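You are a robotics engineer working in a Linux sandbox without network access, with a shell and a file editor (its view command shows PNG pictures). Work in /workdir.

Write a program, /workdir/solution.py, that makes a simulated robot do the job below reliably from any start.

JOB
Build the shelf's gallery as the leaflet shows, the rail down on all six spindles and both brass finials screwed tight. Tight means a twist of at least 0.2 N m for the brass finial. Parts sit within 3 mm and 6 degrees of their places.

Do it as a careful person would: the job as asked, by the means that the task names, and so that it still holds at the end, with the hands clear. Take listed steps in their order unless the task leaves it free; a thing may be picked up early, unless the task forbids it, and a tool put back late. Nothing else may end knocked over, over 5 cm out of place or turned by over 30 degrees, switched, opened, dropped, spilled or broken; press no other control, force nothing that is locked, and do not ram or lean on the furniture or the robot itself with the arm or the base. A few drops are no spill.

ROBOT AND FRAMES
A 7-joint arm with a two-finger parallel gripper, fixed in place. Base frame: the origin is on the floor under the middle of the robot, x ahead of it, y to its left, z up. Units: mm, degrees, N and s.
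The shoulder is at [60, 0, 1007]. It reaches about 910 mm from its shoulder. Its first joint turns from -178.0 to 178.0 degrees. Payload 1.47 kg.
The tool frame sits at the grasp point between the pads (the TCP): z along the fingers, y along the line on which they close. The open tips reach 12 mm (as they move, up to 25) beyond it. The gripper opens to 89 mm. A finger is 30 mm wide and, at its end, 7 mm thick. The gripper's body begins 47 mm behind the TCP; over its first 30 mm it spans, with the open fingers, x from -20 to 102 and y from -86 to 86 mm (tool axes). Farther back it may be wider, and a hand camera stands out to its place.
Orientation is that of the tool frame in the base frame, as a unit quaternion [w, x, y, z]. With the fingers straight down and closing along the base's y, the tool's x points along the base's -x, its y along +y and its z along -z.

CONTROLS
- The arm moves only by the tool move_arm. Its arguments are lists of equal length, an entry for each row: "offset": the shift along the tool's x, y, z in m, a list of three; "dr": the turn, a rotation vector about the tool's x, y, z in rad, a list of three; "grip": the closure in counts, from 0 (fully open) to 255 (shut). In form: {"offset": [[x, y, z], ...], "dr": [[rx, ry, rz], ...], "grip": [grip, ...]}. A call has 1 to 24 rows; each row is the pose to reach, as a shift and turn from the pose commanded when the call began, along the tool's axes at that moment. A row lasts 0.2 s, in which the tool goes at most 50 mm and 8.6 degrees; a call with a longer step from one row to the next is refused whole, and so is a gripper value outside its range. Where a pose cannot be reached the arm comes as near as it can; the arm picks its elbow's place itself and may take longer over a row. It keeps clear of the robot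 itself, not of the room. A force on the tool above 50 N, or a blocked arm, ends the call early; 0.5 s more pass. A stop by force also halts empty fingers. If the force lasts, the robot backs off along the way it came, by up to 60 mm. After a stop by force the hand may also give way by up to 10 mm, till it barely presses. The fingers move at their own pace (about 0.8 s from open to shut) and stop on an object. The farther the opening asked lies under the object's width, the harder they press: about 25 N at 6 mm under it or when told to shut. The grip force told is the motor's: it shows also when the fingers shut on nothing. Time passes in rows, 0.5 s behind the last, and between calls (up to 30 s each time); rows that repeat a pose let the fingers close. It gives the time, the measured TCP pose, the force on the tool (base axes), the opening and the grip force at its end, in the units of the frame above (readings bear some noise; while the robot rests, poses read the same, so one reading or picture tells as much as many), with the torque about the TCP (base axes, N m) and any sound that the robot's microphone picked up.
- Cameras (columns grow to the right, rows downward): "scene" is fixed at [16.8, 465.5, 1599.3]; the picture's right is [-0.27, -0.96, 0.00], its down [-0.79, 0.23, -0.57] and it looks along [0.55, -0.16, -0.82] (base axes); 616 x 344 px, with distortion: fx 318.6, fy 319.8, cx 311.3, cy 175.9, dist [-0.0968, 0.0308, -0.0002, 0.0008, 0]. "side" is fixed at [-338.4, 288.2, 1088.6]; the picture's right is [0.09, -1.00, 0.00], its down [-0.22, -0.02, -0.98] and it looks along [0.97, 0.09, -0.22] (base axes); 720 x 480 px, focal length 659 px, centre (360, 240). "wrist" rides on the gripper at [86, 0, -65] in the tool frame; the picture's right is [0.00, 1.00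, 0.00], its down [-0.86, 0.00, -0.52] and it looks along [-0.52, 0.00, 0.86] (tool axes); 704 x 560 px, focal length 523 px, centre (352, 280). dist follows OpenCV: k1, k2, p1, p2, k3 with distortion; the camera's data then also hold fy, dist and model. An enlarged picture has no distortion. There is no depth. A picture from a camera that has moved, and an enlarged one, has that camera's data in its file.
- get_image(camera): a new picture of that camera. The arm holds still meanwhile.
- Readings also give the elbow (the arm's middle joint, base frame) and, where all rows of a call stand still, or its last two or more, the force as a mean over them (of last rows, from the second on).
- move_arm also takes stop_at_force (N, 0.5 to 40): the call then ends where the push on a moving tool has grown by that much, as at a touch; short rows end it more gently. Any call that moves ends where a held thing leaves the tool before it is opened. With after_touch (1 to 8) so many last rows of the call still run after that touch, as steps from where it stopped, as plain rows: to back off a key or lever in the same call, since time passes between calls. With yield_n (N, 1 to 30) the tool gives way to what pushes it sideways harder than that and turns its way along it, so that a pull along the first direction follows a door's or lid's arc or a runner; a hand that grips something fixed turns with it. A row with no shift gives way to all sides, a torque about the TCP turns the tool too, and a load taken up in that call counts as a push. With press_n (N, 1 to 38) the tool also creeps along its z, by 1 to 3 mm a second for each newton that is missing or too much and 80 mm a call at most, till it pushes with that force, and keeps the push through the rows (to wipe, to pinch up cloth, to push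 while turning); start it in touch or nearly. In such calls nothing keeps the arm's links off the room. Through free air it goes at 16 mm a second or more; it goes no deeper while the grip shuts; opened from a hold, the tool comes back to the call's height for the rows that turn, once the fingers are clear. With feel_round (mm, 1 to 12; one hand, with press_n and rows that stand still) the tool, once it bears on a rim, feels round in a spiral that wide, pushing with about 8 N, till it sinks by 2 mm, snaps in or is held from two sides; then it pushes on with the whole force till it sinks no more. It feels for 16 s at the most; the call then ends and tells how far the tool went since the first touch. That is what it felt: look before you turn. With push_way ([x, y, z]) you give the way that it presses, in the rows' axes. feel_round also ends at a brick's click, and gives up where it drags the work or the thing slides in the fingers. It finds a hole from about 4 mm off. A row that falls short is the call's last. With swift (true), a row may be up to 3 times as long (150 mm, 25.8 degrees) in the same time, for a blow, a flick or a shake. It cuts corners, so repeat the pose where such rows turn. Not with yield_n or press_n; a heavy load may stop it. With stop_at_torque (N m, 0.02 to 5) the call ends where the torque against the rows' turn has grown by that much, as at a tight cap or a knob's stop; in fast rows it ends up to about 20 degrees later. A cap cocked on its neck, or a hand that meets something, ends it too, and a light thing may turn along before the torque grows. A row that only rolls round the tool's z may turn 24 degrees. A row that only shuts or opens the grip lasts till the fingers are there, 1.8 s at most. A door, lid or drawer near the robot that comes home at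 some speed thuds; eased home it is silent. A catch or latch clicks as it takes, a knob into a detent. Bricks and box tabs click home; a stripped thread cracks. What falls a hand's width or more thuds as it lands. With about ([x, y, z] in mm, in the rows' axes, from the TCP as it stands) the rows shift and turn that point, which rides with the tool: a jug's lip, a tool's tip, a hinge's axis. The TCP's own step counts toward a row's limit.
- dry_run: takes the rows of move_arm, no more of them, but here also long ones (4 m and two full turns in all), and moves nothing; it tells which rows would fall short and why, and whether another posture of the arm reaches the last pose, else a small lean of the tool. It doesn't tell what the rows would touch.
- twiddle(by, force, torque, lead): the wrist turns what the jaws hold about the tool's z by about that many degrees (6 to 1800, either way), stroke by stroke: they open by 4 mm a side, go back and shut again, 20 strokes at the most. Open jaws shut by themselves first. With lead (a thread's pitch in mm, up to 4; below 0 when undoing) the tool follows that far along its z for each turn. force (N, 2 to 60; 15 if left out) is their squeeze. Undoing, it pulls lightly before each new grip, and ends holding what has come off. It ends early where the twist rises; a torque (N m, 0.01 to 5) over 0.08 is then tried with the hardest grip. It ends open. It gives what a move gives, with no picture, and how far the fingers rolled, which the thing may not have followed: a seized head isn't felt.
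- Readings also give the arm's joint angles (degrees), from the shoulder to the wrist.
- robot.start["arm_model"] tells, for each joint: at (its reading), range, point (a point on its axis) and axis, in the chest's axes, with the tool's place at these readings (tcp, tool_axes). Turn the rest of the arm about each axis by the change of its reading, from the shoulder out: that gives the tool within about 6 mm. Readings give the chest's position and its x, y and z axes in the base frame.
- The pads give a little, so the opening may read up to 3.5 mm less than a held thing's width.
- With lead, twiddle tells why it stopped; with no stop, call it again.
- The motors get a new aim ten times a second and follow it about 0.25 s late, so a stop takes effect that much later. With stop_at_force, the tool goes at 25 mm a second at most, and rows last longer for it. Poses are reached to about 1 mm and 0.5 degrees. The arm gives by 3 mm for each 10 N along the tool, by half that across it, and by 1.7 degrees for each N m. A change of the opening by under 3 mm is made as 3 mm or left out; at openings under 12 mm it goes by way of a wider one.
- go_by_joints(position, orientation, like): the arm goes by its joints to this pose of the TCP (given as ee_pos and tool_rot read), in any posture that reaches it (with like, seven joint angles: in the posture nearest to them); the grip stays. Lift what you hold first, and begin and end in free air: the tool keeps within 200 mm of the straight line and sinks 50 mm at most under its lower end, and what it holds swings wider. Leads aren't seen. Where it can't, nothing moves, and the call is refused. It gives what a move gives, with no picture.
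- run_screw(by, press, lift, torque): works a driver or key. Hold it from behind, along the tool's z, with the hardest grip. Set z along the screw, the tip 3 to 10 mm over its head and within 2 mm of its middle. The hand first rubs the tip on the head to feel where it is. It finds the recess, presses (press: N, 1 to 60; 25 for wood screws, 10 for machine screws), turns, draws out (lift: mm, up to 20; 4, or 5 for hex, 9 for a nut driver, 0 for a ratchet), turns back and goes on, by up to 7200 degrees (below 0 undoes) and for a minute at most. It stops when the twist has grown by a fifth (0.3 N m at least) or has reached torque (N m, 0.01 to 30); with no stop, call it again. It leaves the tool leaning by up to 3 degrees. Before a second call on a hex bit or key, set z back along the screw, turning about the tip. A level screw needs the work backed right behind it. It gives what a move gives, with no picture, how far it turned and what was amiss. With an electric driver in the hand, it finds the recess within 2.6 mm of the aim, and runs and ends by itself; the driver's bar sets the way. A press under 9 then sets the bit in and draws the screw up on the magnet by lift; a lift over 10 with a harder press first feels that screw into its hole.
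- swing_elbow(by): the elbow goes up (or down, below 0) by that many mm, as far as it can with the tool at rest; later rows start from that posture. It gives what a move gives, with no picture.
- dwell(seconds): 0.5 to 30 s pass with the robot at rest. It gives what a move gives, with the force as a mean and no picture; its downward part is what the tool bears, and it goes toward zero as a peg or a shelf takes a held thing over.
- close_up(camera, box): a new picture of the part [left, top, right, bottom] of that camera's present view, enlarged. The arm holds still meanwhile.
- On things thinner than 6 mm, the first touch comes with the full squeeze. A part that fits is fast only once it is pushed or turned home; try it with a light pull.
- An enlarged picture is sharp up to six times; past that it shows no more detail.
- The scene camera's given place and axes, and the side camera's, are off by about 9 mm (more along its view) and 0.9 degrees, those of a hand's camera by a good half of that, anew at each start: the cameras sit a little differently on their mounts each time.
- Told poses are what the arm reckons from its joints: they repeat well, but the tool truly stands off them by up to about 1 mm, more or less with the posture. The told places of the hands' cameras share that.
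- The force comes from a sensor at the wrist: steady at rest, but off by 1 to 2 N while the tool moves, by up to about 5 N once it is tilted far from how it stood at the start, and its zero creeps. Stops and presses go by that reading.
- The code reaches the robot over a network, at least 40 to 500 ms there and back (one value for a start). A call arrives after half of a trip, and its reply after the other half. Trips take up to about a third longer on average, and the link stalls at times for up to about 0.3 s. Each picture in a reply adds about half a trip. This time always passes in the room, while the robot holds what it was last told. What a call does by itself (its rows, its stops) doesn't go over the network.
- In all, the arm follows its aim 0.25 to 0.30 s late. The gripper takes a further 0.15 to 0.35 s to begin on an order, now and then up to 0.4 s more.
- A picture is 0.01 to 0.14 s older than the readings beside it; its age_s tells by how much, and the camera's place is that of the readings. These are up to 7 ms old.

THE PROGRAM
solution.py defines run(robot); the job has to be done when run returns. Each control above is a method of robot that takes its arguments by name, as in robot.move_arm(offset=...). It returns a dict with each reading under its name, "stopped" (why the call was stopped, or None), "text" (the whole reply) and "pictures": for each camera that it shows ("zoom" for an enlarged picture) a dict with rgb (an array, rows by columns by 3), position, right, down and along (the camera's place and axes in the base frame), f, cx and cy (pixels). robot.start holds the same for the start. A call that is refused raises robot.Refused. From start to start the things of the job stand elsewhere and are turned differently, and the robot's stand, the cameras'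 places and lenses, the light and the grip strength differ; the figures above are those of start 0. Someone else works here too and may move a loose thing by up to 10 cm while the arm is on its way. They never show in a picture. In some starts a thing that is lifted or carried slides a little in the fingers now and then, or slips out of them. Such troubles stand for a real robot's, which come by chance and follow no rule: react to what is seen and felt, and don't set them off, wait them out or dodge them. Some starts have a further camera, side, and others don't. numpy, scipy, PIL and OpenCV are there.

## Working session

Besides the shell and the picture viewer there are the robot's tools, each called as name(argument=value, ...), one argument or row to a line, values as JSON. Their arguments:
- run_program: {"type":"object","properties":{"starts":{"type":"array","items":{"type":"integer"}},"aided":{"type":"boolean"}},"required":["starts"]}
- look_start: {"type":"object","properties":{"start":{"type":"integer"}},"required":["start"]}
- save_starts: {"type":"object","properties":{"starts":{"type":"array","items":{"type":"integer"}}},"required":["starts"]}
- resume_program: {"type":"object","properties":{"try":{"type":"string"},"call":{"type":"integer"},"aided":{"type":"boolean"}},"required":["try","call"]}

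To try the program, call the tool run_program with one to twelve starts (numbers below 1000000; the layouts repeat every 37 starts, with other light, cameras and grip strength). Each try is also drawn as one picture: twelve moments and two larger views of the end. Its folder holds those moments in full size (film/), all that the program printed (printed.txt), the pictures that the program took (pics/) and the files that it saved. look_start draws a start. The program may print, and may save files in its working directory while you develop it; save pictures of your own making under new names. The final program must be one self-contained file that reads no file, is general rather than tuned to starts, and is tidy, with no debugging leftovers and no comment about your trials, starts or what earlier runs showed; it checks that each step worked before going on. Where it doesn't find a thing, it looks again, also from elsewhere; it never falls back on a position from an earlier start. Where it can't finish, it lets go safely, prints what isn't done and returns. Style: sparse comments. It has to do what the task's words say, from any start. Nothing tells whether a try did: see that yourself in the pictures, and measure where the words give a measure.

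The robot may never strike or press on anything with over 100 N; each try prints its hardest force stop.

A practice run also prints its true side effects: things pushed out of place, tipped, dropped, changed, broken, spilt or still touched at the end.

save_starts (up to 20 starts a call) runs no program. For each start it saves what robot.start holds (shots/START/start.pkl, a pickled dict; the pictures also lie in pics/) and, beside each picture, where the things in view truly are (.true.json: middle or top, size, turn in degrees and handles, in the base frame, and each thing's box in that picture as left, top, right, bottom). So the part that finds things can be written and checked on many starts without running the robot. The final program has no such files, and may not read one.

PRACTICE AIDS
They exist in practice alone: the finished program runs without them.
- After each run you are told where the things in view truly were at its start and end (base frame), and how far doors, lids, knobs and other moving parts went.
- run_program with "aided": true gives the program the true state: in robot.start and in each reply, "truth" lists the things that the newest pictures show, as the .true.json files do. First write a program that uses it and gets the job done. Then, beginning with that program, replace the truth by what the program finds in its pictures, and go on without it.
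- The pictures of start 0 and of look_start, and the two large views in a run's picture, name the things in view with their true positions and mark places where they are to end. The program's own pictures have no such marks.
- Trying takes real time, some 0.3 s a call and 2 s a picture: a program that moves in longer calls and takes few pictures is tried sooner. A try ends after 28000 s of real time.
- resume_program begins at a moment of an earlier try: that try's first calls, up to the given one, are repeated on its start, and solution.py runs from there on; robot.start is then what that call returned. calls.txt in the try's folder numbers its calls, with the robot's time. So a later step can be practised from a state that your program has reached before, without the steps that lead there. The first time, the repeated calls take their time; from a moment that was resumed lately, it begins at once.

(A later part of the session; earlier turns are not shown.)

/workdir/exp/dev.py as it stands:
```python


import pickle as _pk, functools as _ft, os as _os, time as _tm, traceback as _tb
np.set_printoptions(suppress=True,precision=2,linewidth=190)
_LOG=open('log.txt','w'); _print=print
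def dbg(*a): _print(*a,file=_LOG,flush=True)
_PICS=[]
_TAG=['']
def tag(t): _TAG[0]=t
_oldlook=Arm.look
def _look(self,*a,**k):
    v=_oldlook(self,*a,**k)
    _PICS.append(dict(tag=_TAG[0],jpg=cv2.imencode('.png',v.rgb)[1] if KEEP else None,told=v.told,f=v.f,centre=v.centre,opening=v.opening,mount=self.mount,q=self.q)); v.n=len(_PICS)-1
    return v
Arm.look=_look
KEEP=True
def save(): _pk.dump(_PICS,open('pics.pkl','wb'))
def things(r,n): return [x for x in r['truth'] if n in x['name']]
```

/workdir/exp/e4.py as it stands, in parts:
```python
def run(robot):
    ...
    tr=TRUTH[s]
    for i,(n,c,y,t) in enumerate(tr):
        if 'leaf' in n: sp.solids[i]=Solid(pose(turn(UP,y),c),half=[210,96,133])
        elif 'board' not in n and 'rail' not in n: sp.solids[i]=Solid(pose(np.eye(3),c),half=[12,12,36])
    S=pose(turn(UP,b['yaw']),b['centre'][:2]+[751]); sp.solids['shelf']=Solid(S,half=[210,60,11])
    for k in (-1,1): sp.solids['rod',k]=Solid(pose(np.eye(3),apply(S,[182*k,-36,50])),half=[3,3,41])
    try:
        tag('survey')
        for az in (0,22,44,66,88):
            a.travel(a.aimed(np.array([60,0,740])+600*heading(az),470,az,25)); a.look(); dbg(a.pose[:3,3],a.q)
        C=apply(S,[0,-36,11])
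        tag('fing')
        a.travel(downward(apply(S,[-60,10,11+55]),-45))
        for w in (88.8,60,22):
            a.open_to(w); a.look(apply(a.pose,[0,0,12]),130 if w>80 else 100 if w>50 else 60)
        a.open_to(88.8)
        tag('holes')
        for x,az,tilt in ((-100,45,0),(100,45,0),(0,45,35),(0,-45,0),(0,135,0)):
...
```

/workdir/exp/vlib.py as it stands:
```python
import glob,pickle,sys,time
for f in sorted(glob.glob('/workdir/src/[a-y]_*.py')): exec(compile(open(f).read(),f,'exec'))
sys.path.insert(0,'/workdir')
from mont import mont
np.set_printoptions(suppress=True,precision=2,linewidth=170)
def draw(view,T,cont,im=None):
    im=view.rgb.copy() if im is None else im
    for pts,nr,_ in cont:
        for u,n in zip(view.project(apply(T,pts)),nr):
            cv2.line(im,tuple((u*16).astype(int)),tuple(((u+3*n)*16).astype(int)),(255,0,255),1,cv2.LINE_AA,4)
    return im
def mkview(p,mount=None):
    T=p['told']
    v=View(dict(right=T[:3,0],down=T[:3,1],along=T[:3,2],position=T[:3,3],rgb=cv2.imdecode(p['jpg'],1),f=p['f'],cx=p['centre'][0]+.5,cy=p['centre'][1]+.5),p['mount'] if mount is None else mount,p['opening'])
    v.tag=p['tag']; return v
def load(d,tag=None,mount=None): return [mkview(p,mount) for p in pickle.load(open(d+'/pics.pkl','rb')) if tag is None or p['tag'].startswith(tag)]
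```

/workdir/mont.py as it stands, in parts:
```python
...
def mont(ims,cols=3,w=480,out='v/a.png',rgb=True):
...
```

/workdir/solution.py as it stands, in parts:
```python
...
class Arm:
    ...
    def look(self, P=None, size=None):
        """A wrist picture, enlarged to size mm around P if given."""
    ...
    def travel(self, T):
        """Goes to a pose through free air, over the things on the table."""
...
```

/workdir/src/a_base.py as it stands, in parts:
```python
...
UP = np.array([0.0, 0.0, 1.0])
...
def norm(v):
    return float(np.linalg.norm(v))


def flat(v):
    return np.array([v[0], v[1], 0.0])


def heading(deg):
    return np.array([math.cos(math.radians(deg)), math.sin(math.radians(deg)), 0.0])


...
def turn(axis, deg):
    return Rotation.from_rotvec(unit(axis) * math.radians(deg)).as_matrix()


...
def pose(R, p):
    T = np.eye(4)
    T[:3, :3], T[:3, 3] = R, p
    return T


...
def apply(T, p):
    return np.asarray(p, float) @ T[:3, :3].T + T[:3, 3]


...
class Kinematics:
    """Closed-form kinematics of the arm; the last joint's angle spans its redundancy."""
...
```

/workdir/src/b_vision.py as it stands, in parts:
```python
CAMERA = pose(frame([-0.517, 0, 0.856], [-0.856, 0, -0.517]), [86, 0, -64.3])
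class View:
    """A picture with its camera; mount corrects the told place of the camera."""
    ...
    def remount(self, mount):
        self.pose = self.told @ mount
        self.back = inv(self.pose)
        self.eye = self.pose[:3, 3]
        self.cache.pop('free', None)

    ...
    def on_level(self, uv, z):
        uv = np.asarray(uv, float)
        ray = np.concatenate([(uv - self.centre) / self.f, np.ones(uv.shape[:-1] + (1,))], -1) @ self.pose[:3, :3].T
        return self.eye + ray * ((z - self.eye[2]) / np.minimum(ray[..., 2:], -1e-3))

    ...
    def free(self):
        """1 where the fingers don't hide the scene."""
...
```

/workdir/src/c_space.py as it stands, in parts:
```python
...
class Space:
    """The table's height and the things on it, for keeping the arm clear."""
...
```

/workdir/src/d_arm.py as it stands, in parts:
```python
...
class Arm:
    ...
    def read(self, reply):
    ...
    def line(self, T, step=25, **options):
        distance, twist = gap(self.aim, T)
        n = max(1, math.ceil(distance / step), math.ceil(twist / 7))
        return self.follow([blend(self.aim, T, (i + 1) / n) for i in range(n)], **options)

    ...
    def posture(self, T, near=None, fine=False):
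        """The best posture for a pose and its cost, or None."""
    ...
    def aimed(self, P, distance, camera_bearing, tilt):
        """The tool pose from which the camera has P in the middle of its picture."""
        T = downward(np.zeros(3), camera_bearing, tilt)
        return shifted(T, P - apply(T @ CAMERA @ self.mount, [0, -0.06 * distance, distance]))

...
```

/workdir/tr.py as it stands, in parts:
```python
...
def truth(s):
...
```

View /workdir/start0/pics/000_scene.png

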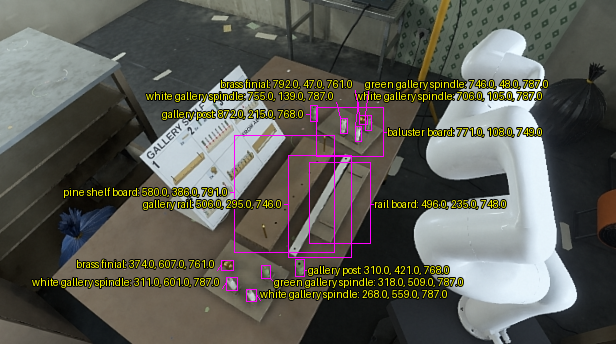

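```bash
cd /workdir; cat > /tmp/t.py <<'E'
exec(open('exp/vlib.py').read())
V=load('runs/009_start12','survey')+load('runs/009_start12','holes')[:1]
mont([v.rgb for v in V],3,560)
E
python3 /tmp/t.py; cat mont.py; cat tr.py; python3 -c "
from tr import truth
for x in truth(12): print(x)"
```

```text
import sys,cv2,numpy as np,pickle
def mont(ims,cols=3,w=480,out='v/a.png',rgb=True):
    h=int(w*560/704)
    t=[]
    for im in ims:
        s=min(w/im.shape[1],h/im.shape[0]); r=cv2.resize(im,None,fx=s,fy=s,interpolation=cv2.INTER_AREA if s<1 else cv2.INTER_LINEAR)
        c=np.zeros((h,w,3),np.uint8); c[:r.shape[0],:r.shape[1]]=r[:h,:w]; t.append(c)
    while len(t)%cols: t.append(np.zeros_like(t[0]))
    g=np.vstack([np.hstack(t[i:i+cols]) for i in range(0,len(t),cols)])
    cv2.imwrite(out,g[:,:,::-1] if rgb else g)
if __name__=='__main__':
    cols=int(sys.argv[1]); w=int(sys.argv[2])
    mont([cv2.imread(f) for f in sys.argv[3:]],cols,w,rgb=False)
import json,glob
def truth(s):
    out=[]
    for c in ['scene','side','wrist']:
        try: t=json.load(open(f'shots/{s}/pics/000_{c}.true.json'))['things']
        except: continue
        for x in t:
            if not any(y['name']==x['name'] and y['centre']==x['centre'] for y in out): out.append(x)
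    return out
{'name': 'pine shelf board', 'centre': [530.0, 322.0, 791.0], 'size': [420.0, 120.0, 102.0], 'yaw': -46.0, 'tilt': 0, 'foot_top_z': [740.0, 842.0], 'box': [226, 147, 323, 238]}
{'name': 'white gallery spindle', 'centre': [198.0, 488.0, 787.0], 'size': [16.0, 16.0, 73.0], 'yaw': -45.0, 'tilt': 0, 'foot_top_z': [751.0, 824.0], 'box': [244, 255, 251, 275]}
{'name': 'green gallery spindle', 'centre': [247.0, 439.0, 787.0], 'size': [16.0, 16.0, 73.0], 'yaw': -45.0, 'tilt': 0, 'foot_top_z': [751.0, 824.0], 'box': [259, 239, 266, 258]}
{'name': 'white gallery spindle', 'centre': [240.0, 530.0, 787.0], 'size': [16.0, 16.0, 73.0], 'yaw': -45.0, 'tilt': 0, 'foot_top_z': [751.0, 824.0], 'box': [226, 247, 234, 267]}
{'name': 'gallery post', 'centre': [217.0, 615.0, 751.0], 'size': [23.0, 23.0, 57.0], 'yaw': -135.0, 'tilt': 90, 'foot_top_z': [736.0, 766.0], 'box': [191, 269, 212, 290]}
{'name': 'white gallery spindle', 'centre': [654.0, 31.0, 787.0], 'size': [16.0, 16.0, 73.0], 'yaw': -43.0, 'tilt': 0, 'foot_top_z': [751.0, 824.0], 'box': [344, 142, 348, 157]}
{'name': 'green gallery spindle', 'centre': [705.0, -17.0, 787.0], 'size': [16.0, 16.0, 73.0], 'yaw': -43.0, 'tilt': 0, 'foot_top_z': [751.0, 824.0], 'box': [351, 134, 355, 149]}
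{'name': 'white gallery spindle', 'centre': [695.0, 74.0, 787.0], 'size': [16.0, 16.0, 73.0], 'yaw': -43.0, 'tilt': 0, 'foot_top_z': [751.0, 824.0], 'box': [329, 139, 334, 154]}
{'name': 'gallery post', 'centre': [592.0, 51.0, 768.0], 'size': [23.0, 23.0, 57.0], 'yaw': 154.0, 'tilt': 0, 'foot_top_z': [740.0, 797.0], 'box': [343, 156, 351, 173]}
{'name': 'gallery rail', 'centre': [378.0, 150.0, 751.0], 'size': [400.0, 22.0, 13.0], 'yaw': 136.0, 'tilt': 90, 'foot_top_z': [740.0, 762.0], 'box': [312, 174, 366, 253]}
{'name': 'brass finial', 'centre': [357.0, 604.0, 752.0], 'size': [25.0, 25.0, 31.0], 'yaw': -7.0, 'tilt': 77, 'foot_top_z': [737.0, 768.0], 'box': [196, 238, 205, 249]}
{'name': 'brass finial', 'centre': [856.0, 45.0, 752.0], 'size': [25.0, 25.0, 31.0], 'yaw': -58.0, 'tilt': 75, 'foot_top_z': [732.0, 772.0], 'box': [322, 131, 329, 137]}
{'name': 'rail board', 'centre': [445.0, 169.0, 748.0], 'size': [300.0, 70.0, 17.0], 'yaw': -41.0, 'tilt': 0, 'foot_top_z': [740.0, 757.0], 'box': [302, 173, 353, 232]}
{'name': 'baluster board', 'centre': [717.0, 47.0, 749.0], 'size': [150.0, 200.0, 19.0], 'yaw': -43.0, 'tilt': 0, 'foot_top_z': [740.0, 759.0], 'box': [304, 138, 366, 169]}
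```

View /workdir/v/a.png

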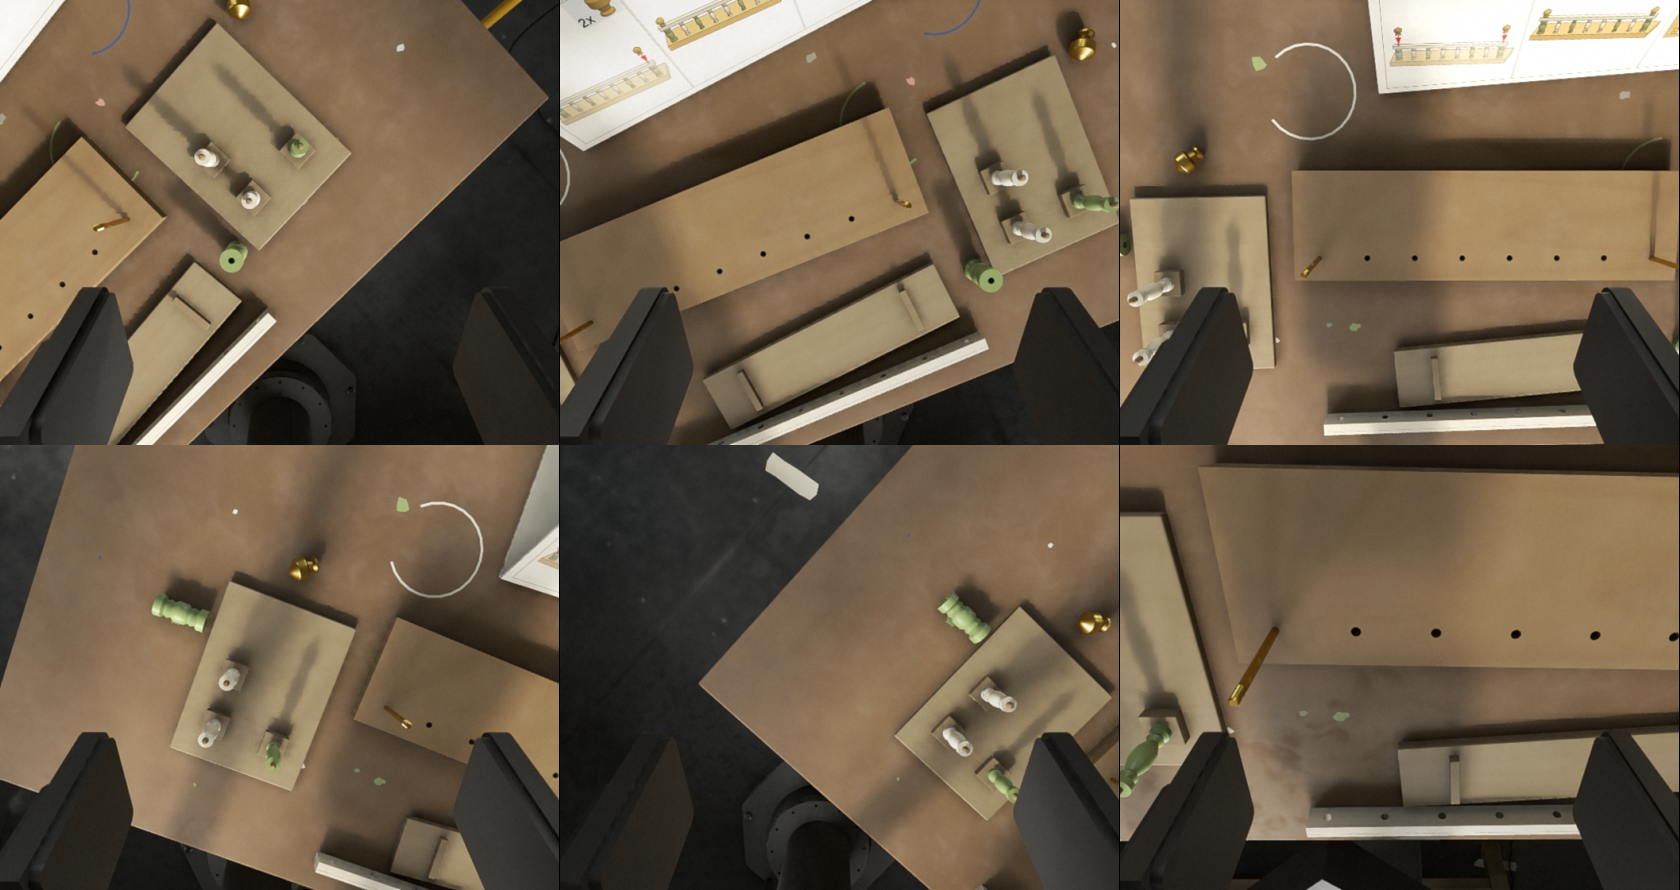

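```bash
cd /workdir; cat > /tmp/t.py <<'E'
exec(open('exp/vlib.py').read())
from tr import truth
for s in range(37):
    st=pickle.load(open(f'shots/{s}/start.pkl','rb')); k=Kinematics(st)
    t=truth(s); b=[x for x in t if 'pine' in x['name']][0]
    S=pose(turn(UP,b['yaw']),b['centre'])
    r=[round(norm(flat(apply(S,[x,-36,0])-k.shoulder))) for x in (-182,0,182)]
    f=[(round(norm(flat(np.array(x['centre'])-k.shoulder))),x['tilt'],int(x['centre'][2])) for x in t if 'finial' in x['name']]
    ra=[x for x in t if x['name']=='gallery rail'][0]
    print(s,k.shoulder.round(),r,f,round(norm(flat(np.array(ra['centre'])-k.shoulder))))
mont([pickle.load(open(f'shots/{s}/start.pkl','rb'))['pictures']['wrist']['rgb'] for s in range(40)],8,220)
E
python3 /tmp/t.py
```

```text
0 [  60.   -0. 1007.] [611, 612, 665] [(684, 92, 761), (734, 92, 761)] 535
1 [  60.    0. 1007.] [598, 570, 599] [(612, 92, 752), (734, 92, 761)] 425
2 [  60.    0. 1007.] [534, 491, 513] [(701, 92, 752), (363, 92, 752)] 413
3 [  60.    0. 1007.] [422, 429, 507] [(633, 77, 752), (686, 77, 752)] 330
4 [  60.    0. 1007.] [559, 568, 631] [(723, 77, 752), (658, 92, 761)] 497
5 [  60.    0. 1007.] [519, 500, 545] [(663, 144, 754), (686, 92, 761)] 367
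6 [  60.    0. 1007.] [520, 503, 549] [(742, 76, 752), (732, 77, 752)] 361
7 [  60.    0. 1007.] [636, 550, 517] [(661, 76, 752), (599, 143, 754)] 328
8 [  60.    0. 1007.] [645, 609, 627] [(722, 77, 752), (607, 92, 752)] 454
9 [  60.    0. 1007.] [414, 429, 513] [(494, 77, 752), (483, 77, 752)] 315
10 [  60.    0. 1007.] [522, 501, 544] [(635, 92, 761), (472, 77, 752)] 365
11 [  60.    0. 1007.] [648, 612, 629] [(548, 77, 752), (745, 92, 752)] 413
12 [  60.    0. 1007.] [533, 534, 594] [(673, 77, 752), (797, 75, 752)] 352
13 [  60.   -0. 1007.] [563, 514, 526] [(785, 77, 752), (625, 75, 752)] 408
14 [  60.   -0. 1007.] [570, 583, 649] [(718, 77, 752), (749, 92, 761)] 449
15 [  60.   -0. 1007.] [480, 503, 584] [(681, 77, 752), (660, 92, 761)] 398
16 [  60.    0. 1007.] [523, 501, 544] [(614, 92, 761), (525, 77, 752)] 383
17 [  60.    0. 1007.] [679, 630, 632] [(769, 77, 752), (796, 92, 761)] 460
18 [  60.    0. 1007.] [602, 590, 633] [(532, 77, 752), (606, 75, 752)] 515
19 [  60.    0. 1007.] [525, 498, 536] [(544, 143, 754), (731, 77, 752)] 428
20 [  60.    0. 1007.] [602, 581, 616] [(650, 92, 761), (470, 74, 752)] 450
21 [  60.    0. 1007.] [546, 527, 570] [(657, 144, 754), (686, 92, 752)] 408
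22 [  60.    0. 1007.] [544, 513, 544] [(545, 92, 761), (734, 77, 752)] 388
23 [  60.    0. 1007.] [575, 551, 585] [(749, 77, 752), (749, 77, 752)] 411
24 [  60.    0. 1007.] [592, 593, 648] [(683, 92, 761), (832, 77, 752)] 495
25 [  60.    0. 1007.] [483, 449, 486] [(540, 77, 752), (574, 92, 761)] 312
26 [  60.    0. 1007.] [546, 534, 582] [(554, 77, 752), (506, 92, 752)] 354
27 [  60.   -0. 1007.] [507, 480, 520] [(495, 75, 752), (483, 77, 752)] 388
28 [  60.    0. 1007.] [559, 538, 578] [(558, 75, 752), (478, 77, 752)] 409
29 [  60.    0. 1007.] [488, 484, 544] [(663, 77, 752), (580, 74, 752)] 345
30 [  60.    0. 1007.] [549, 525, 563] [(674, 144, 754), (550, 92, 761)] 377
31 [  60.    0. 1007.] [635, 630, 676] [(732, 92, 761), (722, 92, 761)] 437
32 [  60.    0. 1007.] [448, 443, 508] [(366, 74, 752), (702, 77, 752)] 359
33 [  60.   -0. 1007.] [571, 533, 556] [(470, 143, 754), (575, 92, 761)] 372
34 [  60.    0. 1007.] [611, 577, 599] [(690, 92, 761), (621, 77, 752)] 436
35 [  60.   -0. 1007.] [523, 509, 558] [(483, 92, 761), (668, 92, 761)] 395
36 [  60.    0. 1007.] [569, 542, 574] [(549, 92, 761), (741, 92, 761)] 373
```

View /workdir/v/a.png

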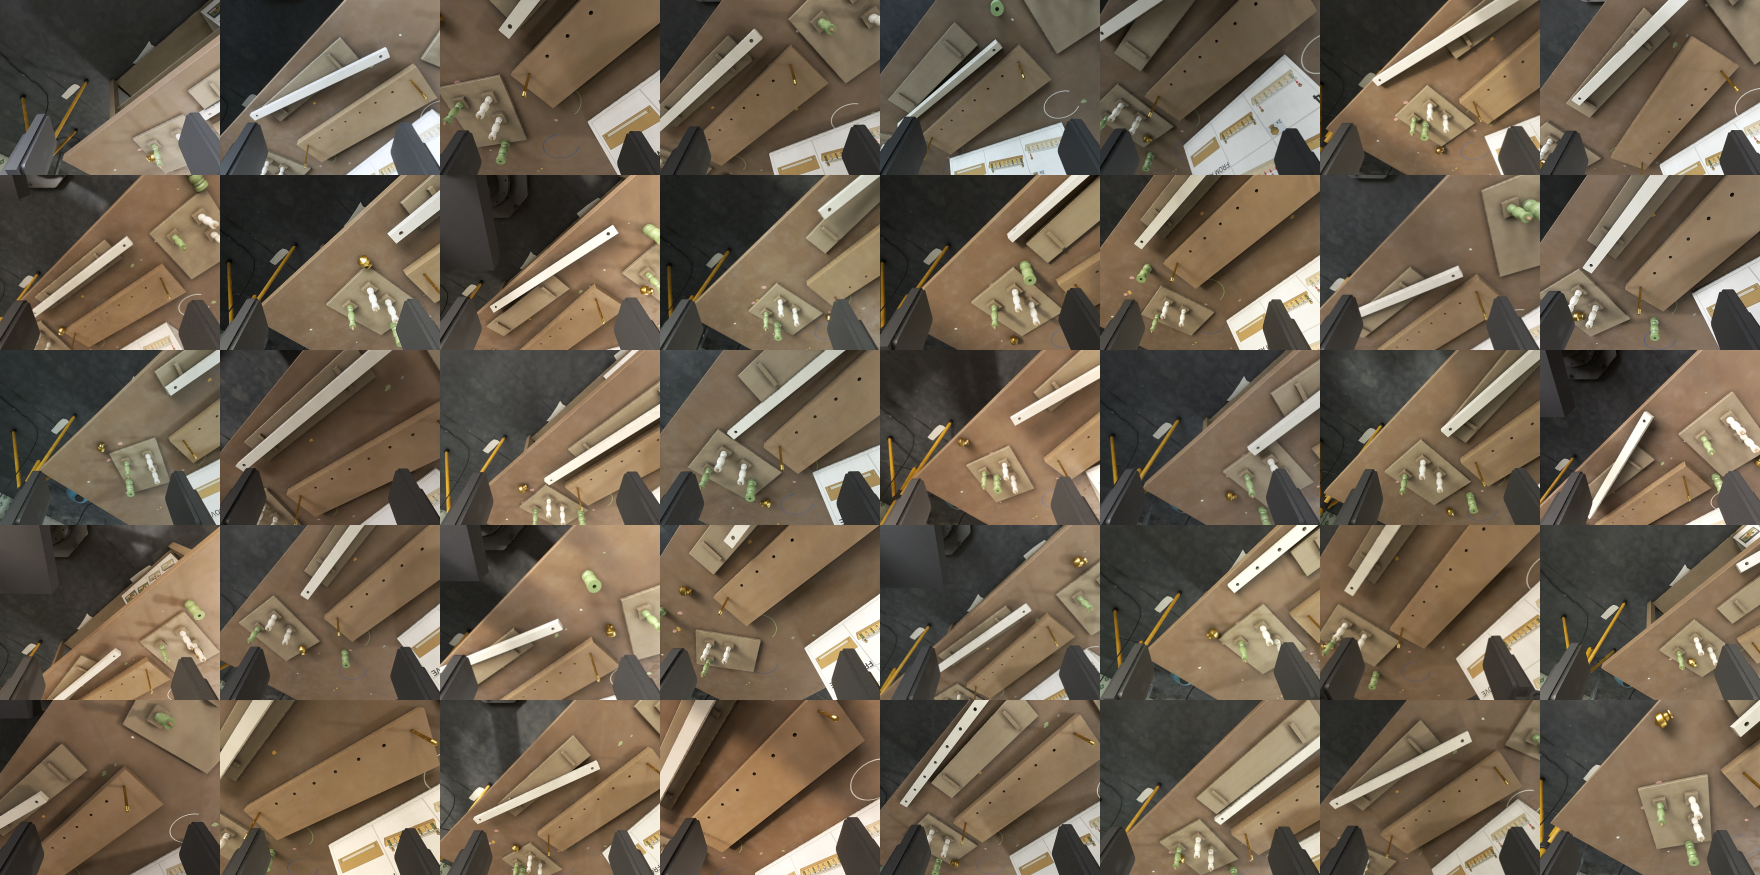

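```bash
cd /workdir; cat > /tmp/t.py <<'E'
exec(open('exp/vlib.py').read())
from tr import truth
im=np.full((700,700,3),255,np.uint8)
def px(p): return (int(450-p[1]/2),int(600-p[0]/2))
for s in range(37):
    for x in truth(s):
        n=x['name']; c=np.array(x['centre'])
        col=(200,150,0) if 'finial' in n else (0,160,0) if 'post' in n else (0,0,255) if 'spindle' in n else None
        if col: cv2.circle(im,px(c),3,col,-1)
        if n=='gallery rail': cv2.line(im,px(c-200*heading(x['yaw'])),px(c+200*heading(x['yaw'])),(255,0,0),1)
        if 'leaf' in n:
            T=pose(turn(UP,x['yaw']),c); cv2.polylines(im,[np.array([px(p) for p in apply(T,[[-210,-96,0],[210,-96,0],[210,96,0],[-210,96,0]])])],True,(150,150,150),1)
cv2.circle(im,px((60,0)),5,(0,0,0),-1)
st=pickle.load(open('shots/0/start.pkl','rb'))
class R: start=st
a=Arm(R,Space(740))
for r,az,d,tilt in [(700,z,430,35) for z in (-2,21,44,67,90)]+[(490,z,430,25) for z in (82,57,32,7)]:
    T=a.aimed(np.array([60,0,740])+r*heading(az),d,az,tilt); q,c=a.posture(T); print(T[:3,3],q,c)
    v=View(st['pictures']['wrist'],opening=88.8); v.told=T@CAMERA; v.tool=T; v.remount(np.eye(4))
    cs,_=cv2.findContours(v.free(),cv2.RETR_EXTERNAL,cv2.CHAIN_APPROX_SIMPLE)
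    cv2.polylines(im,[np.array([px(p) for p in v.on_level(cs[0][:,0],770)])],True,(255,0,255),1)
cv2.imwrite('v/a.png',im[:,:,::-1])
E
python3 /tmp/t.py
```

```text
[ 671.3   -21.35 1065.28] [ -1.64   2.35  -0.36 112.48   0.02  30.17   0.  ] 0.10853271930792155
[ 631.05  219.21 1065.28] [ 21.2    2.35  -0.2  112.47   0.01  30.17   0.  ] 0.06020380867304271
[ 500.    424.91 1065.28] [ 44.01   2.36  -0.01 112.47   0.    30.17   0.  ] 0.0025807660274350607
[ 299.    563.05 1065.28] [ 66.81   2.35   0.18 112.47  -0.01  30.17   0.  ] 0.05543960048059138
[  60.    611.68 1065.28] [ 89.65   2.35   0.34 112.48  -0.02  30.17   0.  ] 0.10490502640340074
[ 123.95  455.03 1075.68] [ 82.03 -22.48  -0.04 130.18  -0.01  47.3    0.  ] 0.01232903390288504
[ 310.26  385.37 1075.68] [ 57.01 -22.47  -0.01 130.17  -0.01  47.3    0.  ] 0.004260016952506284
[ 449.68  243.5  1075.68] [ 31.99 -22.47   0.01 130.17   0.01  47.3    0.  ] 0.004609131009679853
[ 516.08   56.   1075.68] [  6.97 -22.48   0.04 130.18   0.01  47.3    0.  ] 0.012612584004317879
```

View /workdir/v/a.png

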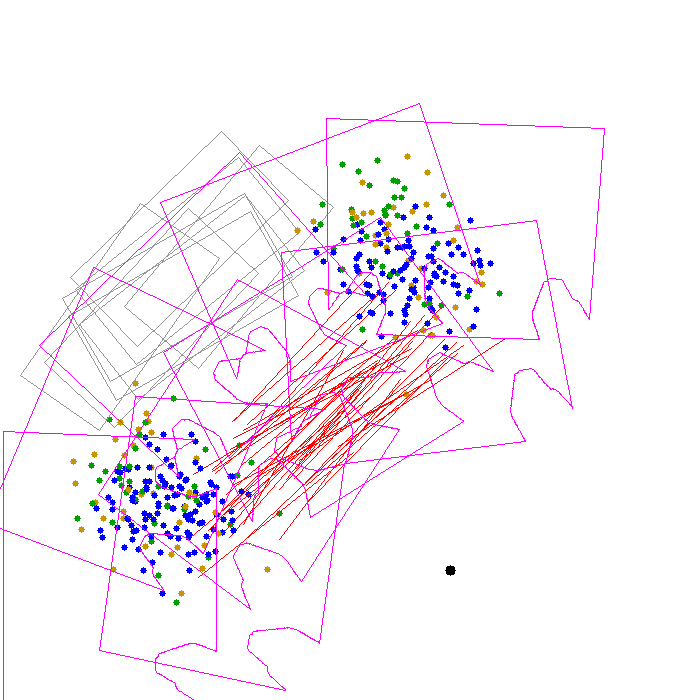

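```bash
cd /workdir; python3 - <<'E'
s=open('exp/e4.py').read()
s=s.replace("""        for az in (0,22,44,66,88):
            a.travel(a.aimed(np.array([60,0,740])+600*heading(az),470,az,25)); a.look(); dbg(a.pose[:3,3],a.q)""",
"""        for r,az,d,tilt in [(490,z,450,25) for z in (7,32,57,82)]+[(690,z,450,35) for z in (90,67,44,21,-2)]:
            a.travel(a.aimed(np.array([60,0,740])+r*heading(az),d,az,tilt)); a.look(); dbg(a.pose[:3,3],a.q)""")
open('exp/e4.py','w').write(s)
E
cat src/[a-d]_*.py exp/dev.py exp/truth_tab.py exp/e4.py > solution.py; df -h /workdir | tail -1; du -sh runs/009_start12
```

```text
/dev/vda        252G  1.8G   80G   3% /
32M	runs/009_start12
```

run_program(
  starts=[1,4,16,20,26,35,7,23,36,19],
  aided=true,
)

```text
start 1: the program ran to its end; ended at 101 s after 82 calls; force stops 0; side effects: none; picture: runs/010_start1/film.png
truly, at the start (base frame, mm): pine shelf board middle [519.0, 396.0, 791.0], turned -49.0 degrees; white gallery spindle middle [237.0, 610.0, 787.0], turned -21.0 degrees; green gallery spindle middle [302.0, 585.0, 787.0], turned -21.0 degrees; white gallery spindle middle [258.0, 666.0, 787.0], turned -21.0 degrees; gallery post middle [332.0, 621.0, 777.0], turned -155.0 degrees; white gallery spindle middle [708.0, 82.0, 787.0], turned -35.0 degrees; green gallery spindle middle [766.0, 42.0, 787.0], turned -35.0 degrees; white gallery spindle middle [742.0, 131.0, 787.0], turned -35.0 degrees; gallery post middle [879.0, 146.0, 777.0], turned 20.0 degrees; gallery rail middle [394.0, 263.0, 763.0], turned -62.0 degrees; brass finial middle [107.0, 610.0, 752.0], turned 173.0 degrees; brass finial middle [785.0, 113.0, 761.0], turned 83.0 degrees; rail board middle [395.0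, 245.0, 748.0], turned -48.0 degrees
truly, at the end (base frame, mm): pine shelf board middle [519.0, 396.0, 791.0], turned -49.0 degrees; white gallery spindle middle [237.0, 610.0, 787.0], turned -21.0 degrees; green gallery spindle middle [302.0, 585.0, 787.0], turned -21.0 degrees; white gallery spindle middle [258.0, 666.0, 787.0], turned -21.0 degrees; gallery post middle [332.0, 621.0, 777.0], turned -155.0 degrees; white gallery spindle middle [708.0, 82.0, 787.0], turned -35.0 degrees; green gallery spindle middle [766.0, 42.0, 787.0], turned -35.0 degrees; white gallery spindle middle [742.0, 131.0, 787.0], turned -35.0 degrees; gallery post middle [879.0, 146.0, 777.0], turned 20.0 degrees; gallery rail middle [394.0, 263.0, 763.0], turned -62.0 degrees; brass finial middle [107.0, 610.0, 752.0], turned 173.0 degrees; brass finial middle [785.0, 113.0, 761.0], turned 83.0 degrees; baluster board middle [768.0, 107.0, 749.0], turned -35.0 degrees; rail board middle [395.0, 245.0, 748.0], turned -48.0 degrees

start 4: the program ran to its end; ended at 143 s after 83 calls; force stops 0; side effects: none; picture: runs/010_start4/film.png
truly, at the start (base frame, mm): pine shelf board middle [549.0, 353.0, 791.0], turned -43.0 degrees; white gallery spindle middle [187.0, 532.0, 787.0], turned -51.0 degrees; green gallery spindle middle [232.0, 478.0, 787.0], turned -51.0 degrees; white gallery spindle middle [234.0, 570.0, 787.0], turned -51.0 degrees; gallery post middle [276.0, 397.0, 768.0], turned 49.0 degrees; white gallery spindle middle [691.0, -26.0, 787.0], turned -12.0 degrees; green gallery spindle middle [760.0, -40.0, 787.0], turned -12.0 degrees; white gallery spindle middle [704.0, 33.0, 787.0], turned -12.0 degrees; gallery post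 middle [792.0, 2.0, 777.0], turned -111.0 degrees; gallery rail middle [485.0, 257.0, 751.0], turned 132.0 degrees; brass finial middle [355.0, 660.0, 752.0], turned 22.0 degrees; brass finial middle [706.0, 127.0, 761.0], turned -120.0 degrees; spindle board middle [252.0, 540.0, 749.0], turned -51.0 degrees; rail board middle [438.0, 226.0, 748.0], turned -45.0 degrees
truly, at the end (base frame, mm): pine shelf board middle [549.0, 353.0, 791.0], turned -43.0 degrees; white gallery spindle middle [187.0, 532.0, 787.0], turned -51.0 degrees; green gallery spindle middle [232.0, 478.0, 787.0], turned -51.0 degrees; white gallery spindle middle [234.0, 570.0, 787.0], turned -51.0 degrees; gallery post middle [276.0, 397.0, 768.0], turned 49.0 degrees; white gallery spindle middle [691.0, -26.0, 787.0], turned -12.0 degrees; green gallery spindle middle [760.0, -40.0, 787.0], turned -12.0 degrees; white gallery spindle middle [704.0, 33.0, 787.0], turned -12.0 degrees; gallery post middle [792.0, 2.0, 777.0], turned -111.0 degrees; gallery rail middle [485.0, 257.0, 751.0], turned 132.0 degrees; brass finial middle [355.0, 660.0, 752.0], turned 22.0 degrees; brass finial middle [706.0, 127.0, 761.0], turned -120.0 degrees; baluster board middle [737.0, 21.0, 749.0], turned -12.0 degrees; rail board middle [438.0, 226.0, 748.0], turned -45.0 degrees

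start 16: the program ran to its end; ended at 91 s after 65 calls; force stops 0; side effects: none; picture: runs/010_start16/film.png
truly, at the start (base frame, mm): pine shelf board middle [442.0, 378.0, 791.0], turned -42.0 degrees; white gallery spindle middle [127.0, 559.0, 787.0], turned -45.0 degrees; green gallery spindle middle [177.0, 509.0, 787.0], turned -45.0 degrees; white gallery spindle middle [169.0, 601.0, 787.0], turned -45.0 degrees; gallery post middle [156.0, 675.0, 768.0], turned 12.0 degrees; white gallery spindle middle [611.0, 134.0, 787.0], turned -66.0 degrees; green gallery spindle middle [640.0, 70.0, 787.0], turned -66.0 degrees; white gallery spindle middle [666.0, 158.0, 787.0], turned -66.0 degrees; gallery post middle [733.0, 85.0, 777.0], turned -66.0 degrees; gallery rail middle [284.0, 311.0, 763.0], turned 129.0 degrees; brass finial middle [214.0, 594.0, 761.0], turned -41.0 degrees; brass finial middle [585.0, -10.0, 752.0], turned 165.0 degrees; rail board middle [306.0, 263.0, 748.0], turned -53.0 degrees
truly, at the end (base frame, mm): pine shelf board middle [442.0, 378.0, 791.0], turned -42.0 degrees; white gallery spindle middle [127.0, 559.0, 787.0], turned -45.0 degrees; green gallery spindle middle [177.0, 509.0, 787.0], turned -45.0 degrees; white gallery spindle middle [169.0, 601.0, 787.0], turned -45.0 degrees; gallery post middle [156.0, 675.0, 768.0], turned 12.0 degrees; white gallery spindle middle [611.0, 134.0, 787.0], turned -66.0 degrees; green gallery spindle middle [640.0, 70.0, 787.0], turned -66.0 degrees; white gallery spindle middle [666.0, 158.0, 787.0], turned -66.0 degrees; gallery post middle [733.0, 85.0, 777.0], turned -66.0 degrees; gallery rail middle [284.0, 311.0, 763.0], turned 129.0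 degrees; brass finial middle [214.0, 594.0, 761.0], turned -41.0 degrees; brass finial middle [585.0, -10.0, 752.0], turned 165.0 degrees; spindle board middle [191.0, 573.0, 749.0], turned -45.0 degrees; rail board middle [306.0, 263.0, 748.0], turned -53.0 degrees

start 20: the program ran to its end; ended at 102 s after 81 calls; force stops 0; side effects: none; picture: runs/010_start20/film.png
truly, at the start (base frame, mm): pine shelf board middle [474.0, 458.0, 791.0], turned -40.0 degrees; white gallery spindle middle [125.0, 696.0, 787.0], turned -79.0 degrees; green gallery spindle middle [139.0, 627.0, 787.0], turned -79.0 degrees; white gallery spindle middle [184.0, 708.0, 787.0], turned -79.0 degrees; gallery post middle [257.0, 690.0, 777.0], turned 25.0 degrees; white gallery spindle middle [607.0, 156.0, 787.0], turned -62.0 degrees; green gallery spindle middle [641.0, 95.0, 787.0], turned -62.0 degrees; white gallery spindle middle [660.0, 185.0, 787.0], turned -62.0 degrees; gallery post middle [668.0, 135.0, 777.0], turned 14.0 degrees; gallery rail middle [354.0, 341.0, 760.0], turned -59.0 degrees; brass finial middle [205.0, 634.0, 761.0], turned 173.0 degrees; brass finial middle [529.0, 36.0, 752.0], turned 24.0 degrees; rail board middle [313.0, 351.0, 748.0], turned -45.0 degrees; baluster board middle [672.0, 152.0, 749.0], turned -62.0 degrees
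truly, at the end (base frame, mm): pine shelf board middle [474.0, 458.0, 791.0], turned -40.0 degrees; white gallery spindle middle [125.0, 696.0, 787.0], turned -79.0 degrees; green gallery spindle middle [139.0, 627.0, 787.0], turned -79.0 degrees; white gallery spindle middle [184.0, 708.0, 787.0], turned -79.0 degrees; gallery post middle [257.0, 690.0, 777.0], turned 25.0 degrees; white gallery spindle middle [607.0, 156.0, 787.0], turned -62.0 degrees; green gallery spindle middle [641.0, 95.0, 787.0], turned -62.0 degrees; white gallery spindle middle [660.0, 185.0, 787.0], turned -62.0 degrees; gallery post middle [668.0, 135.0, 777.0], turned 14.0 degrees; gallery rail middle [354.0, 341.0, 760.0], turned -59.0 degrees; brass finial middle [205.0, 634.0, 761.0], turned 173.0 degrees; brass finial middle [529.0, 36.0, 752.0], turned 24.0 degrees; baluster board middle [672.0, 152.0, 749.0], turned -62.0 degrees

start 26: the program ran to its end; ended at 129 s after 87 calls; force stops 0; side effects: none; picture: runs/010_start26/film.png
truly, at the start (base frame, mm): pine shelf board middle [500.0, 362.0, 791.0], turned -45.0 degrees; white gallery spindle middle [200.0, 635.0, 787.0], turned -66.0 degrees; green gallery spindle middle [228.0, 571.0, 787.0], turned -66.0 degrees; white gallery spindle middle [255.0, 659.0, 787.0], turned -66.0 degrees; gallery post middle [152.0, 439.0, 768.0], turned -162.0 degrees; white gallery spindle middle [615.0, 71.0, 787.0], turned -45.0 degrees; green gallery spindle middle [665.0, 22.0, 787.0], turned -45.0 degrees; white gallery spindle middle [658.0, 114.0, 787.0], turned -45.0 degrees; gallery post middle [838.0, 106.0, 768.0], turned 95.0 degrees; gallery rail middle [344.0, 211.0, 761.0], turned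 119.0 degrees; brass finial middle [283.0, 507.0, 752.0], turned -15.0 degrees; brass finial middle [565.0, 28.0, 752.0], turned 151.0 degrees; spindle board middle [265.0, 625.0, 749.0], turned -66.0 degrees; rail board middle [406.0, 186.0, 748.0], turned -49.0 degrees
truly, at the end (base frame, mm): pine shelf board middle [500.0, 362.0, 791.0], turned -45.0 degrees; white gallery spindle middle [200.0, 635.0, 787.0], turned -66.0 degrees; green gallery spindle middle [228.0, 571.0, 787.0], turned -66.0 degrees; white gallery spindle middle [255.0, 659.0, 787.0], turned -66.0 degrees; gallery post middle [152.0, 439.0, 768.0], turned -162.0 degrees; white gallery spindle middle [615.0, 71.0, 787.0], turned -45.0 degrees; green gallery spindle middle [665.0, 22.0, 787.0], turned -45.0 degrees; white gallery spindle middle [658.0, 114.0, 787.0], turned -45.0 degrees; gallery post middle [838.0, 106.0, 768.0], turned 95.0 degrees; gallery rail middle [344.0, 211.0, 761.0], turned 119.0 degrees; brass finial middle [283.0, 507.0, 752.0], turned -15.0 degrees; brass finial middle [565.0, 28.0, 752.0], turned 151.0 degrees; baluster board middle [679.0, 85.0, 749.0], turned -45.0 degrees; rail board middle [406.0, 186.0, 748.0], turned -49.0 degrees

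start 35: the program ran to its end; ended at 100 s after 76 calls; force stops 0; side effects: none; picture: runs/010_start35/film.png
truly, at the start (base frame, mm): pine shelf board middle [480.0, 347.0, 791.0], turned -45.0 degrees; white gallery spindle middle [92.0, 483.0, 787.0], turned -46.0 degrees; green gallery spindle middle [140.0, 433.0, 787.0], turned -46.0 degrees; white gallery spindle middle [135.0, 525.0, 787.0], turned -46.0 degrees; gallery post middle [250.0, 425.0, 768.0], turned 86.0 degrees; white gallery spindle middle [635.0, 40.0, 787.0], turned -37.0 degrees; green gallery spindle middle [691.0, -3.0, 787.0], turned -37.0 degrees; white gallery spindle middle [671.0, 87.0, 787.0], turned -37.0 degrees; gallery post middle [806.0, 98.0, 777.0], turned 15.0 degrees; gallery rail middle [399.0, 203.0, 763.0], turned -38.0 degrees; brass finial middle [175.0, 469.0, 761.0], turned -141.0 degrees; brass finial middle [711.0, 149.0, 761.0], turned 110.0 degrees; rail board middle [399.0, 203.0, 748.0], turned -38.0 degrees; spindle board middle [155.0, 496.0, 749.0], turned -46.0 degrees; shelf leaflet middle [722.0, 541.0, 873.0], turned -46.0 degrees
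truly, at the end (base frame, mm): pine shelf board middle [480.0, 347.0, 791.0], turned -45.0 degrees; white gallery spindle middle [92.0, 483.0, 787.0], turned -46.0 degrees; green gallery spindle middle [140.0, 433.0, 787.0], turned -46.0 degrees; white gallery spindle middle [135.0, 525.0, 787.0], turned -46.0 degrees; gallery post middle [250.0, 425.0, 768.0], turned 86.0 degrees; white gallery spindle middle [635.0, 40.0, 787.0], turned -37.0 degrees; green gallery spindle middle [691.0, -3.0, 787.0], turned -37.0 degrees; white gallery spindle middle [671.0, 87.0, 787.0], turned -37.0 degrees; gallery post middle [806.0, 98.0, 777.0], turned 15.0 degrees; gallery rail middle [399.0, 203.0, 763.0], turned -38.0 degrees; brass finial middle [175.0, 469.0, 761.0], turned -141.0 degrees; brass finial middle [711.0, 149.0, 761.0], turned 110.0 degrees; baluster board middle [696.0, 62.0, 749.0], turned -37.0 degrees; rail board middle [399.0, 203.0, 748.0], turned -38.0 degrees

start 7: the program ran to its end; ended at 108 s after 68 calls; force stops 0; side effects: none; picture: runs/010_start7/film.png
truly, at the start (base frame, mm): pine shelf board middle [463.0, 323.0, 791.0], turned 150.0 degrees; white gallery spindle middle [127.0, 488.0, 787.0], turned -45.0 degrees; green gallery spindle middle [177.0, 438.0, 787.0], turned -45.0 degrees; white gallery spindle middle [170.0, 530.0, 787.0], turned -45.0 degrees; gallery post middle [216.0, 647.0, 768.0], turned -44.0 degrees; white gallery spindle middle [538.0, 2.0, 787.0], turned -52.0 degrees; green gallery spindle middle [582.0, -53.0, 787.0], turned -52.0 degrees; white gallery spindle middle [586.0, 39.0, 787.0], turned -52.0 degrees; gallery post middle [714.0, 25.0, 777.0], turned 21.0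 degrees; gallery rail middle [262.0, 259.0, 763.0], turned 133.0 degrees; brass finial middle [163.0, 653.0, 752.0], turned -58.0 degrees; brass finial middle [656.0, -63.0, 754.0], turned -57.0 degrees; rail board middle [331.0, 204.0, 748.0], turned -43.0 degrees; spindle board middle [191.0, 502.0, 749.0], turned -45.0 degrees
truly, at the end (base frame, mm): pine shelf board middle [463.0, 323.0, 791.0], turned 150.0 degrees; white gallery spindle middle [127.0, 488.0, 787.0], turned -45.0 degrees; green gallery spindle middle [177.0, 438.0, 787.0], turned -45.0 degrees; white gallery spindle middle [170.0, 530.0, 787.0], turned -45.0 degrees; gallery post middle [216.0, 647.0, 768.0], turned -44.0 degrees; white gallery spindle middle [538.0, 2.0, 787.0], turned -52.0 degrees; green gallery spindle middle [582.0, -53.0, 787.0], turned -52.0 degrees; white gallery spindle middle [586.0, 39.0, 787.0], turned -52.0 degrees; gallery post middle [714.0, 25.0, 777.0], turned 21.0 degrees; gallery rail middle [262.0, 259.0, 763.0], turned 133.0 degrees; brass finial middle [163.0, 653.0, 752.0], turned -58.0 degrees; brass finial middle [656.0, -63.0, 754.0], turned -57.0 degrees; spindle board middle [191.0, 502.0, 749.0], turned -45.0 degrees; rail board middle [331.0, 204.0, 748.0], turned -43.0 degrees

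start 23: the program ran to its end; ended at 106 s after 84 calls; force stops 0; side effects: none; picture: runs/010_start23/film.png
truly, at the start (base frame, mm): pine shelf board middle [486.0, 403.0, 791.0], turned -45.0 degrees; white gallery spindle middle [162.0, 594.0, 787.0], turned -45.0 degrees; green gallery spindle middle [212.0, 545.0, 787.0], turned -45.0 degrees; white gallery spindle middle [205.0, 636.0, 787.0], turned -45.0 degrees; gallery post middle [355.0, 609.0, 768.0], turned -137.0 degrees; white gallery spindle middle [615.0, 142.0, 787.0], turned -45.0 degrees; green gallery spindle middle [665.0, 92.0, 787.0], turned -45.0 degrees; white gallery spindle middle [658.0, 184.0, 787.0], turned -45.0 degrees; gallery post middle [593.0, 42.0, 751.0], turned -42.0 degrees; gallery rail middle [325.0, 314.0, 762.0], turned -30.0 degrees; brass finial middle [291.0, 712.0, 752.0], turned 167.0 degrees; brass finial middle [757.0, 274.0, 752.0], turned -94.0 degrees; spindle board middle [226.0, 608.0, 749.0], turned -45.0 degrees; rail board middle [368.0, 297.0, 748.0], turned -45.0 degrees
truly, at the end (base frame, mm): pine shelf board middle [486.0, 403.0, 791.0], turned -45.0 degrees; white gallery spindle middle [162.0, 594.0, 787.0], turned -45.0 degrees; green gallery spindle middle [212.0, 545.0, 787.0], turned -45.0 degrees; white gallery spindle middle [205.0, 636.0, 787.0], turned -45.0 degrees; gallery post middle [355.0, 609.0, 768.0], turned -137.0 degrees; white gallery spindle middle [615.0, 142.0, 787.0], turned -45.0 degrees; green gallery spindle middle [665.0, 92.0, 787.0], turned -45.0 degrees; white gallery spindle middle [658.0, 184.0, 787.0], turned -45.0 degrees; gallery post middle [593.0, 42.0, 751.0], turned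 -42.0 degrees; gallery rail middle [325.0, 314.0, 762.0], turned -30.0 degrees; brass finial middle [291.0, 712.0, 752.0], turned 167.0 degrees; brass finial middle [757.0, 274.0, 752.0], turned -94.0 degrees; baluster board middle [679.0, 156.0, 749.0], turned -45.0 degrees; rail board middle [368.0, 297.0, 748.0], turned -45.0 degrees

start 36: the program ran to its end; ended at 99 s after 77 calls; force stops 0; side effects: none; picture: runs/010_start36/film.png
truly, at the start (base frame, mm): pine shelf board middle [474.0, 403.0, 791.0], turned -45.0 degrees; white gallery spindle middle [162.0, 594.0, 787.0], turned -45.0 degrees; green gallery spindle middle [212.0, 545.0, 787.0], turned -45.0 degrees; white gallery spindle middle [205.0, 636.0, 787.0], turned -45.0 degrees; gallery post middle [268.0, 641.0, 777.0], turned 68.0 degrees; white gallery spindle middle [615.0, 142.0, 787.0], turned -45.0 degrees; green gallery spindle middle [665.0, 92.0, 787.0], turned -45.0 degrees; white gallery spindle middle [658.0, 184.0, 787.0], turned -45.0 degrees; gallery post middle [779.0, 132.0, 768.0], turned 88.0 degrees; gallery rail middle [369.0, 208.0, 746.0], turned 138.0 degrees; brass finial middle [156.0, 541.0, 761.0], turned 35.0 degrees; brass finial middle [775.0, 195.0, 761.0], turned -21.0 degrees; rail board middle [368.0, 297.0, 748.0], turned -45.0 degrees; spindle board middle [226.0, 608.0, 749.0], turned -45.0 degrees
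truly, at the end (base frame, mm): pine shelf board middle [474.0, 403.0, 791.0], turned -45.0 degrees; white gallery spindle middle [162.0, 594.0, 787.0], turned -45.0 degrees; green gallery spindle middle [212.0, 545.0, 787.0], turned -45.0 degrees; white gallery spindle middle [205.0, 636.0, 787.0], turned -45.0 degrees; gallery post middle [268.0, 641.0, 777.0], turned 68.0 degrees; white gallery spindle middle [615.0, 142.0, 787.0], turned -45.0 degrees; green gallery spindle middle [665.0, 92.0, 787.0], turned -45.0 degrees; white gallery spindle middle [658.0, 184.0, 787.0], turned -45.0 degrees; gallery post middle [779.0, 132.0, 768.0], turned 88.0 degrees; gallery rail middle [369.0, 208.0, 746.0], turned 138.0 degrees; brass finial middle [156.0, 541.0, 761.0], turned 35.0 degrees; brass finial middle [775.0, 195.0, 761.0], turned -21.0 degrees; baluster board middle [679.0, 156.0, 749.0], turned -45.0 degrees; rail board middle [368.0, 297.0, 748.0], turned -45.0 degrees

start 19: the program ran to its end; ended at 100 s after 85 calls; force stops 0; side effects: none; picture: runs/010_start19/film.png
truly, at the start (base frame, mm): pine shelf board middle [442.0, 373.0, 791.0], turned -44.0 degrees; white gallery spindle middle [161.0, 643.0, 787.0], turned -47.0 degrees; green gallery spindle middle [210.0, 592.0, 787.0], turned -47.0 degrees; white gallery spindle middle [205.0, 684.0, 787.0], turned -47.0 degrees; gallery post middle [154.0, 592.0, 777.0], turned 115.0 degrees; white gallery spindle middle [572.0, 89.0, 787.0], turned -41.0 degrees; green gallery spindle middle [625.0, 43.0, 787.0], turned -41.0 degrees; white gallery spindle middle [612.0, 134.0, 787.0], turned -41.0 degrees; gallery post middle [677.0, 150.0, 777.0], turned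 -47.0 degrees; gallery rail middle [399.0, 261.0, 746.0], turned -50.0 degrees; brass finial middle [216.0, 521.0, 754.0], turned -35.0 degrees; brass finial middle [766.0, 188.0, 752.0], turned -67.0 degrees; rail board middle [326.0, 275.0, 748.0], turned -50.0 degrees; baluster board middle [635.0, 107.0, 749.0], turned -41.0 degrees; shelf leaflet middle [625.0, 545.0, 873.0], turned -60.0 degrees
truly, at the end (base frame, mm): pine shelf board middle [442.0, 373.0, 791.0], turned -44.0 degrees; white gallery spindle middle [161.0, 643.0, 787.0], turned -47.0 degrees; green gallery spindle middle [210.0, 592.0, 787.0], turned -47.0 degrees; white gallery spindle middle [205.0, 684.0, 787.0], turned -47.0 degrees; gallery post middle [154.0, 592.0, 777.0], turned 115.0 degrees; white gallery spindle middle [572.0, 89.0, 787.0], turned -41.0 degrees; green gallery spindle middle [625.0, 43.0, 787.0], turned -41.0 degrees; white gallery spindle middle [612.0, 134.0, 787.0], turned -41.0 degrees; gallery post middle [677.0, 150.0, 777.0], turned -47.0 degrees; gallery rail middle [399.0, 261.0, 746.0], turned -50.0 degrees; brass finial middle [216.0, 521.0, 754.0], turned -35.0 degrees; brass finial middle [766.0, 188.0, 752.0], turned -67.0 degrees; baluster board middle [635.0, 107.0, 749.0], turned -41.0 degrees; rail board middle [326.0, 275.0, 748.0], turned -50.0 degrees
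```

```bash
cd /workdir; cat > /tmp/t.py <<'E'
exec(open('exp/vlib.py').read())
ims=[]
for s in (1,4,16,20,26,35,7,23,36,19):
    V=load(f'runs/010_start{s}','holes'); ims+=[V[0].rgb,V[2].rgb]
mont(ims,5,380)
E
python3 /tmp/t.py
```

```text
(no output)
```

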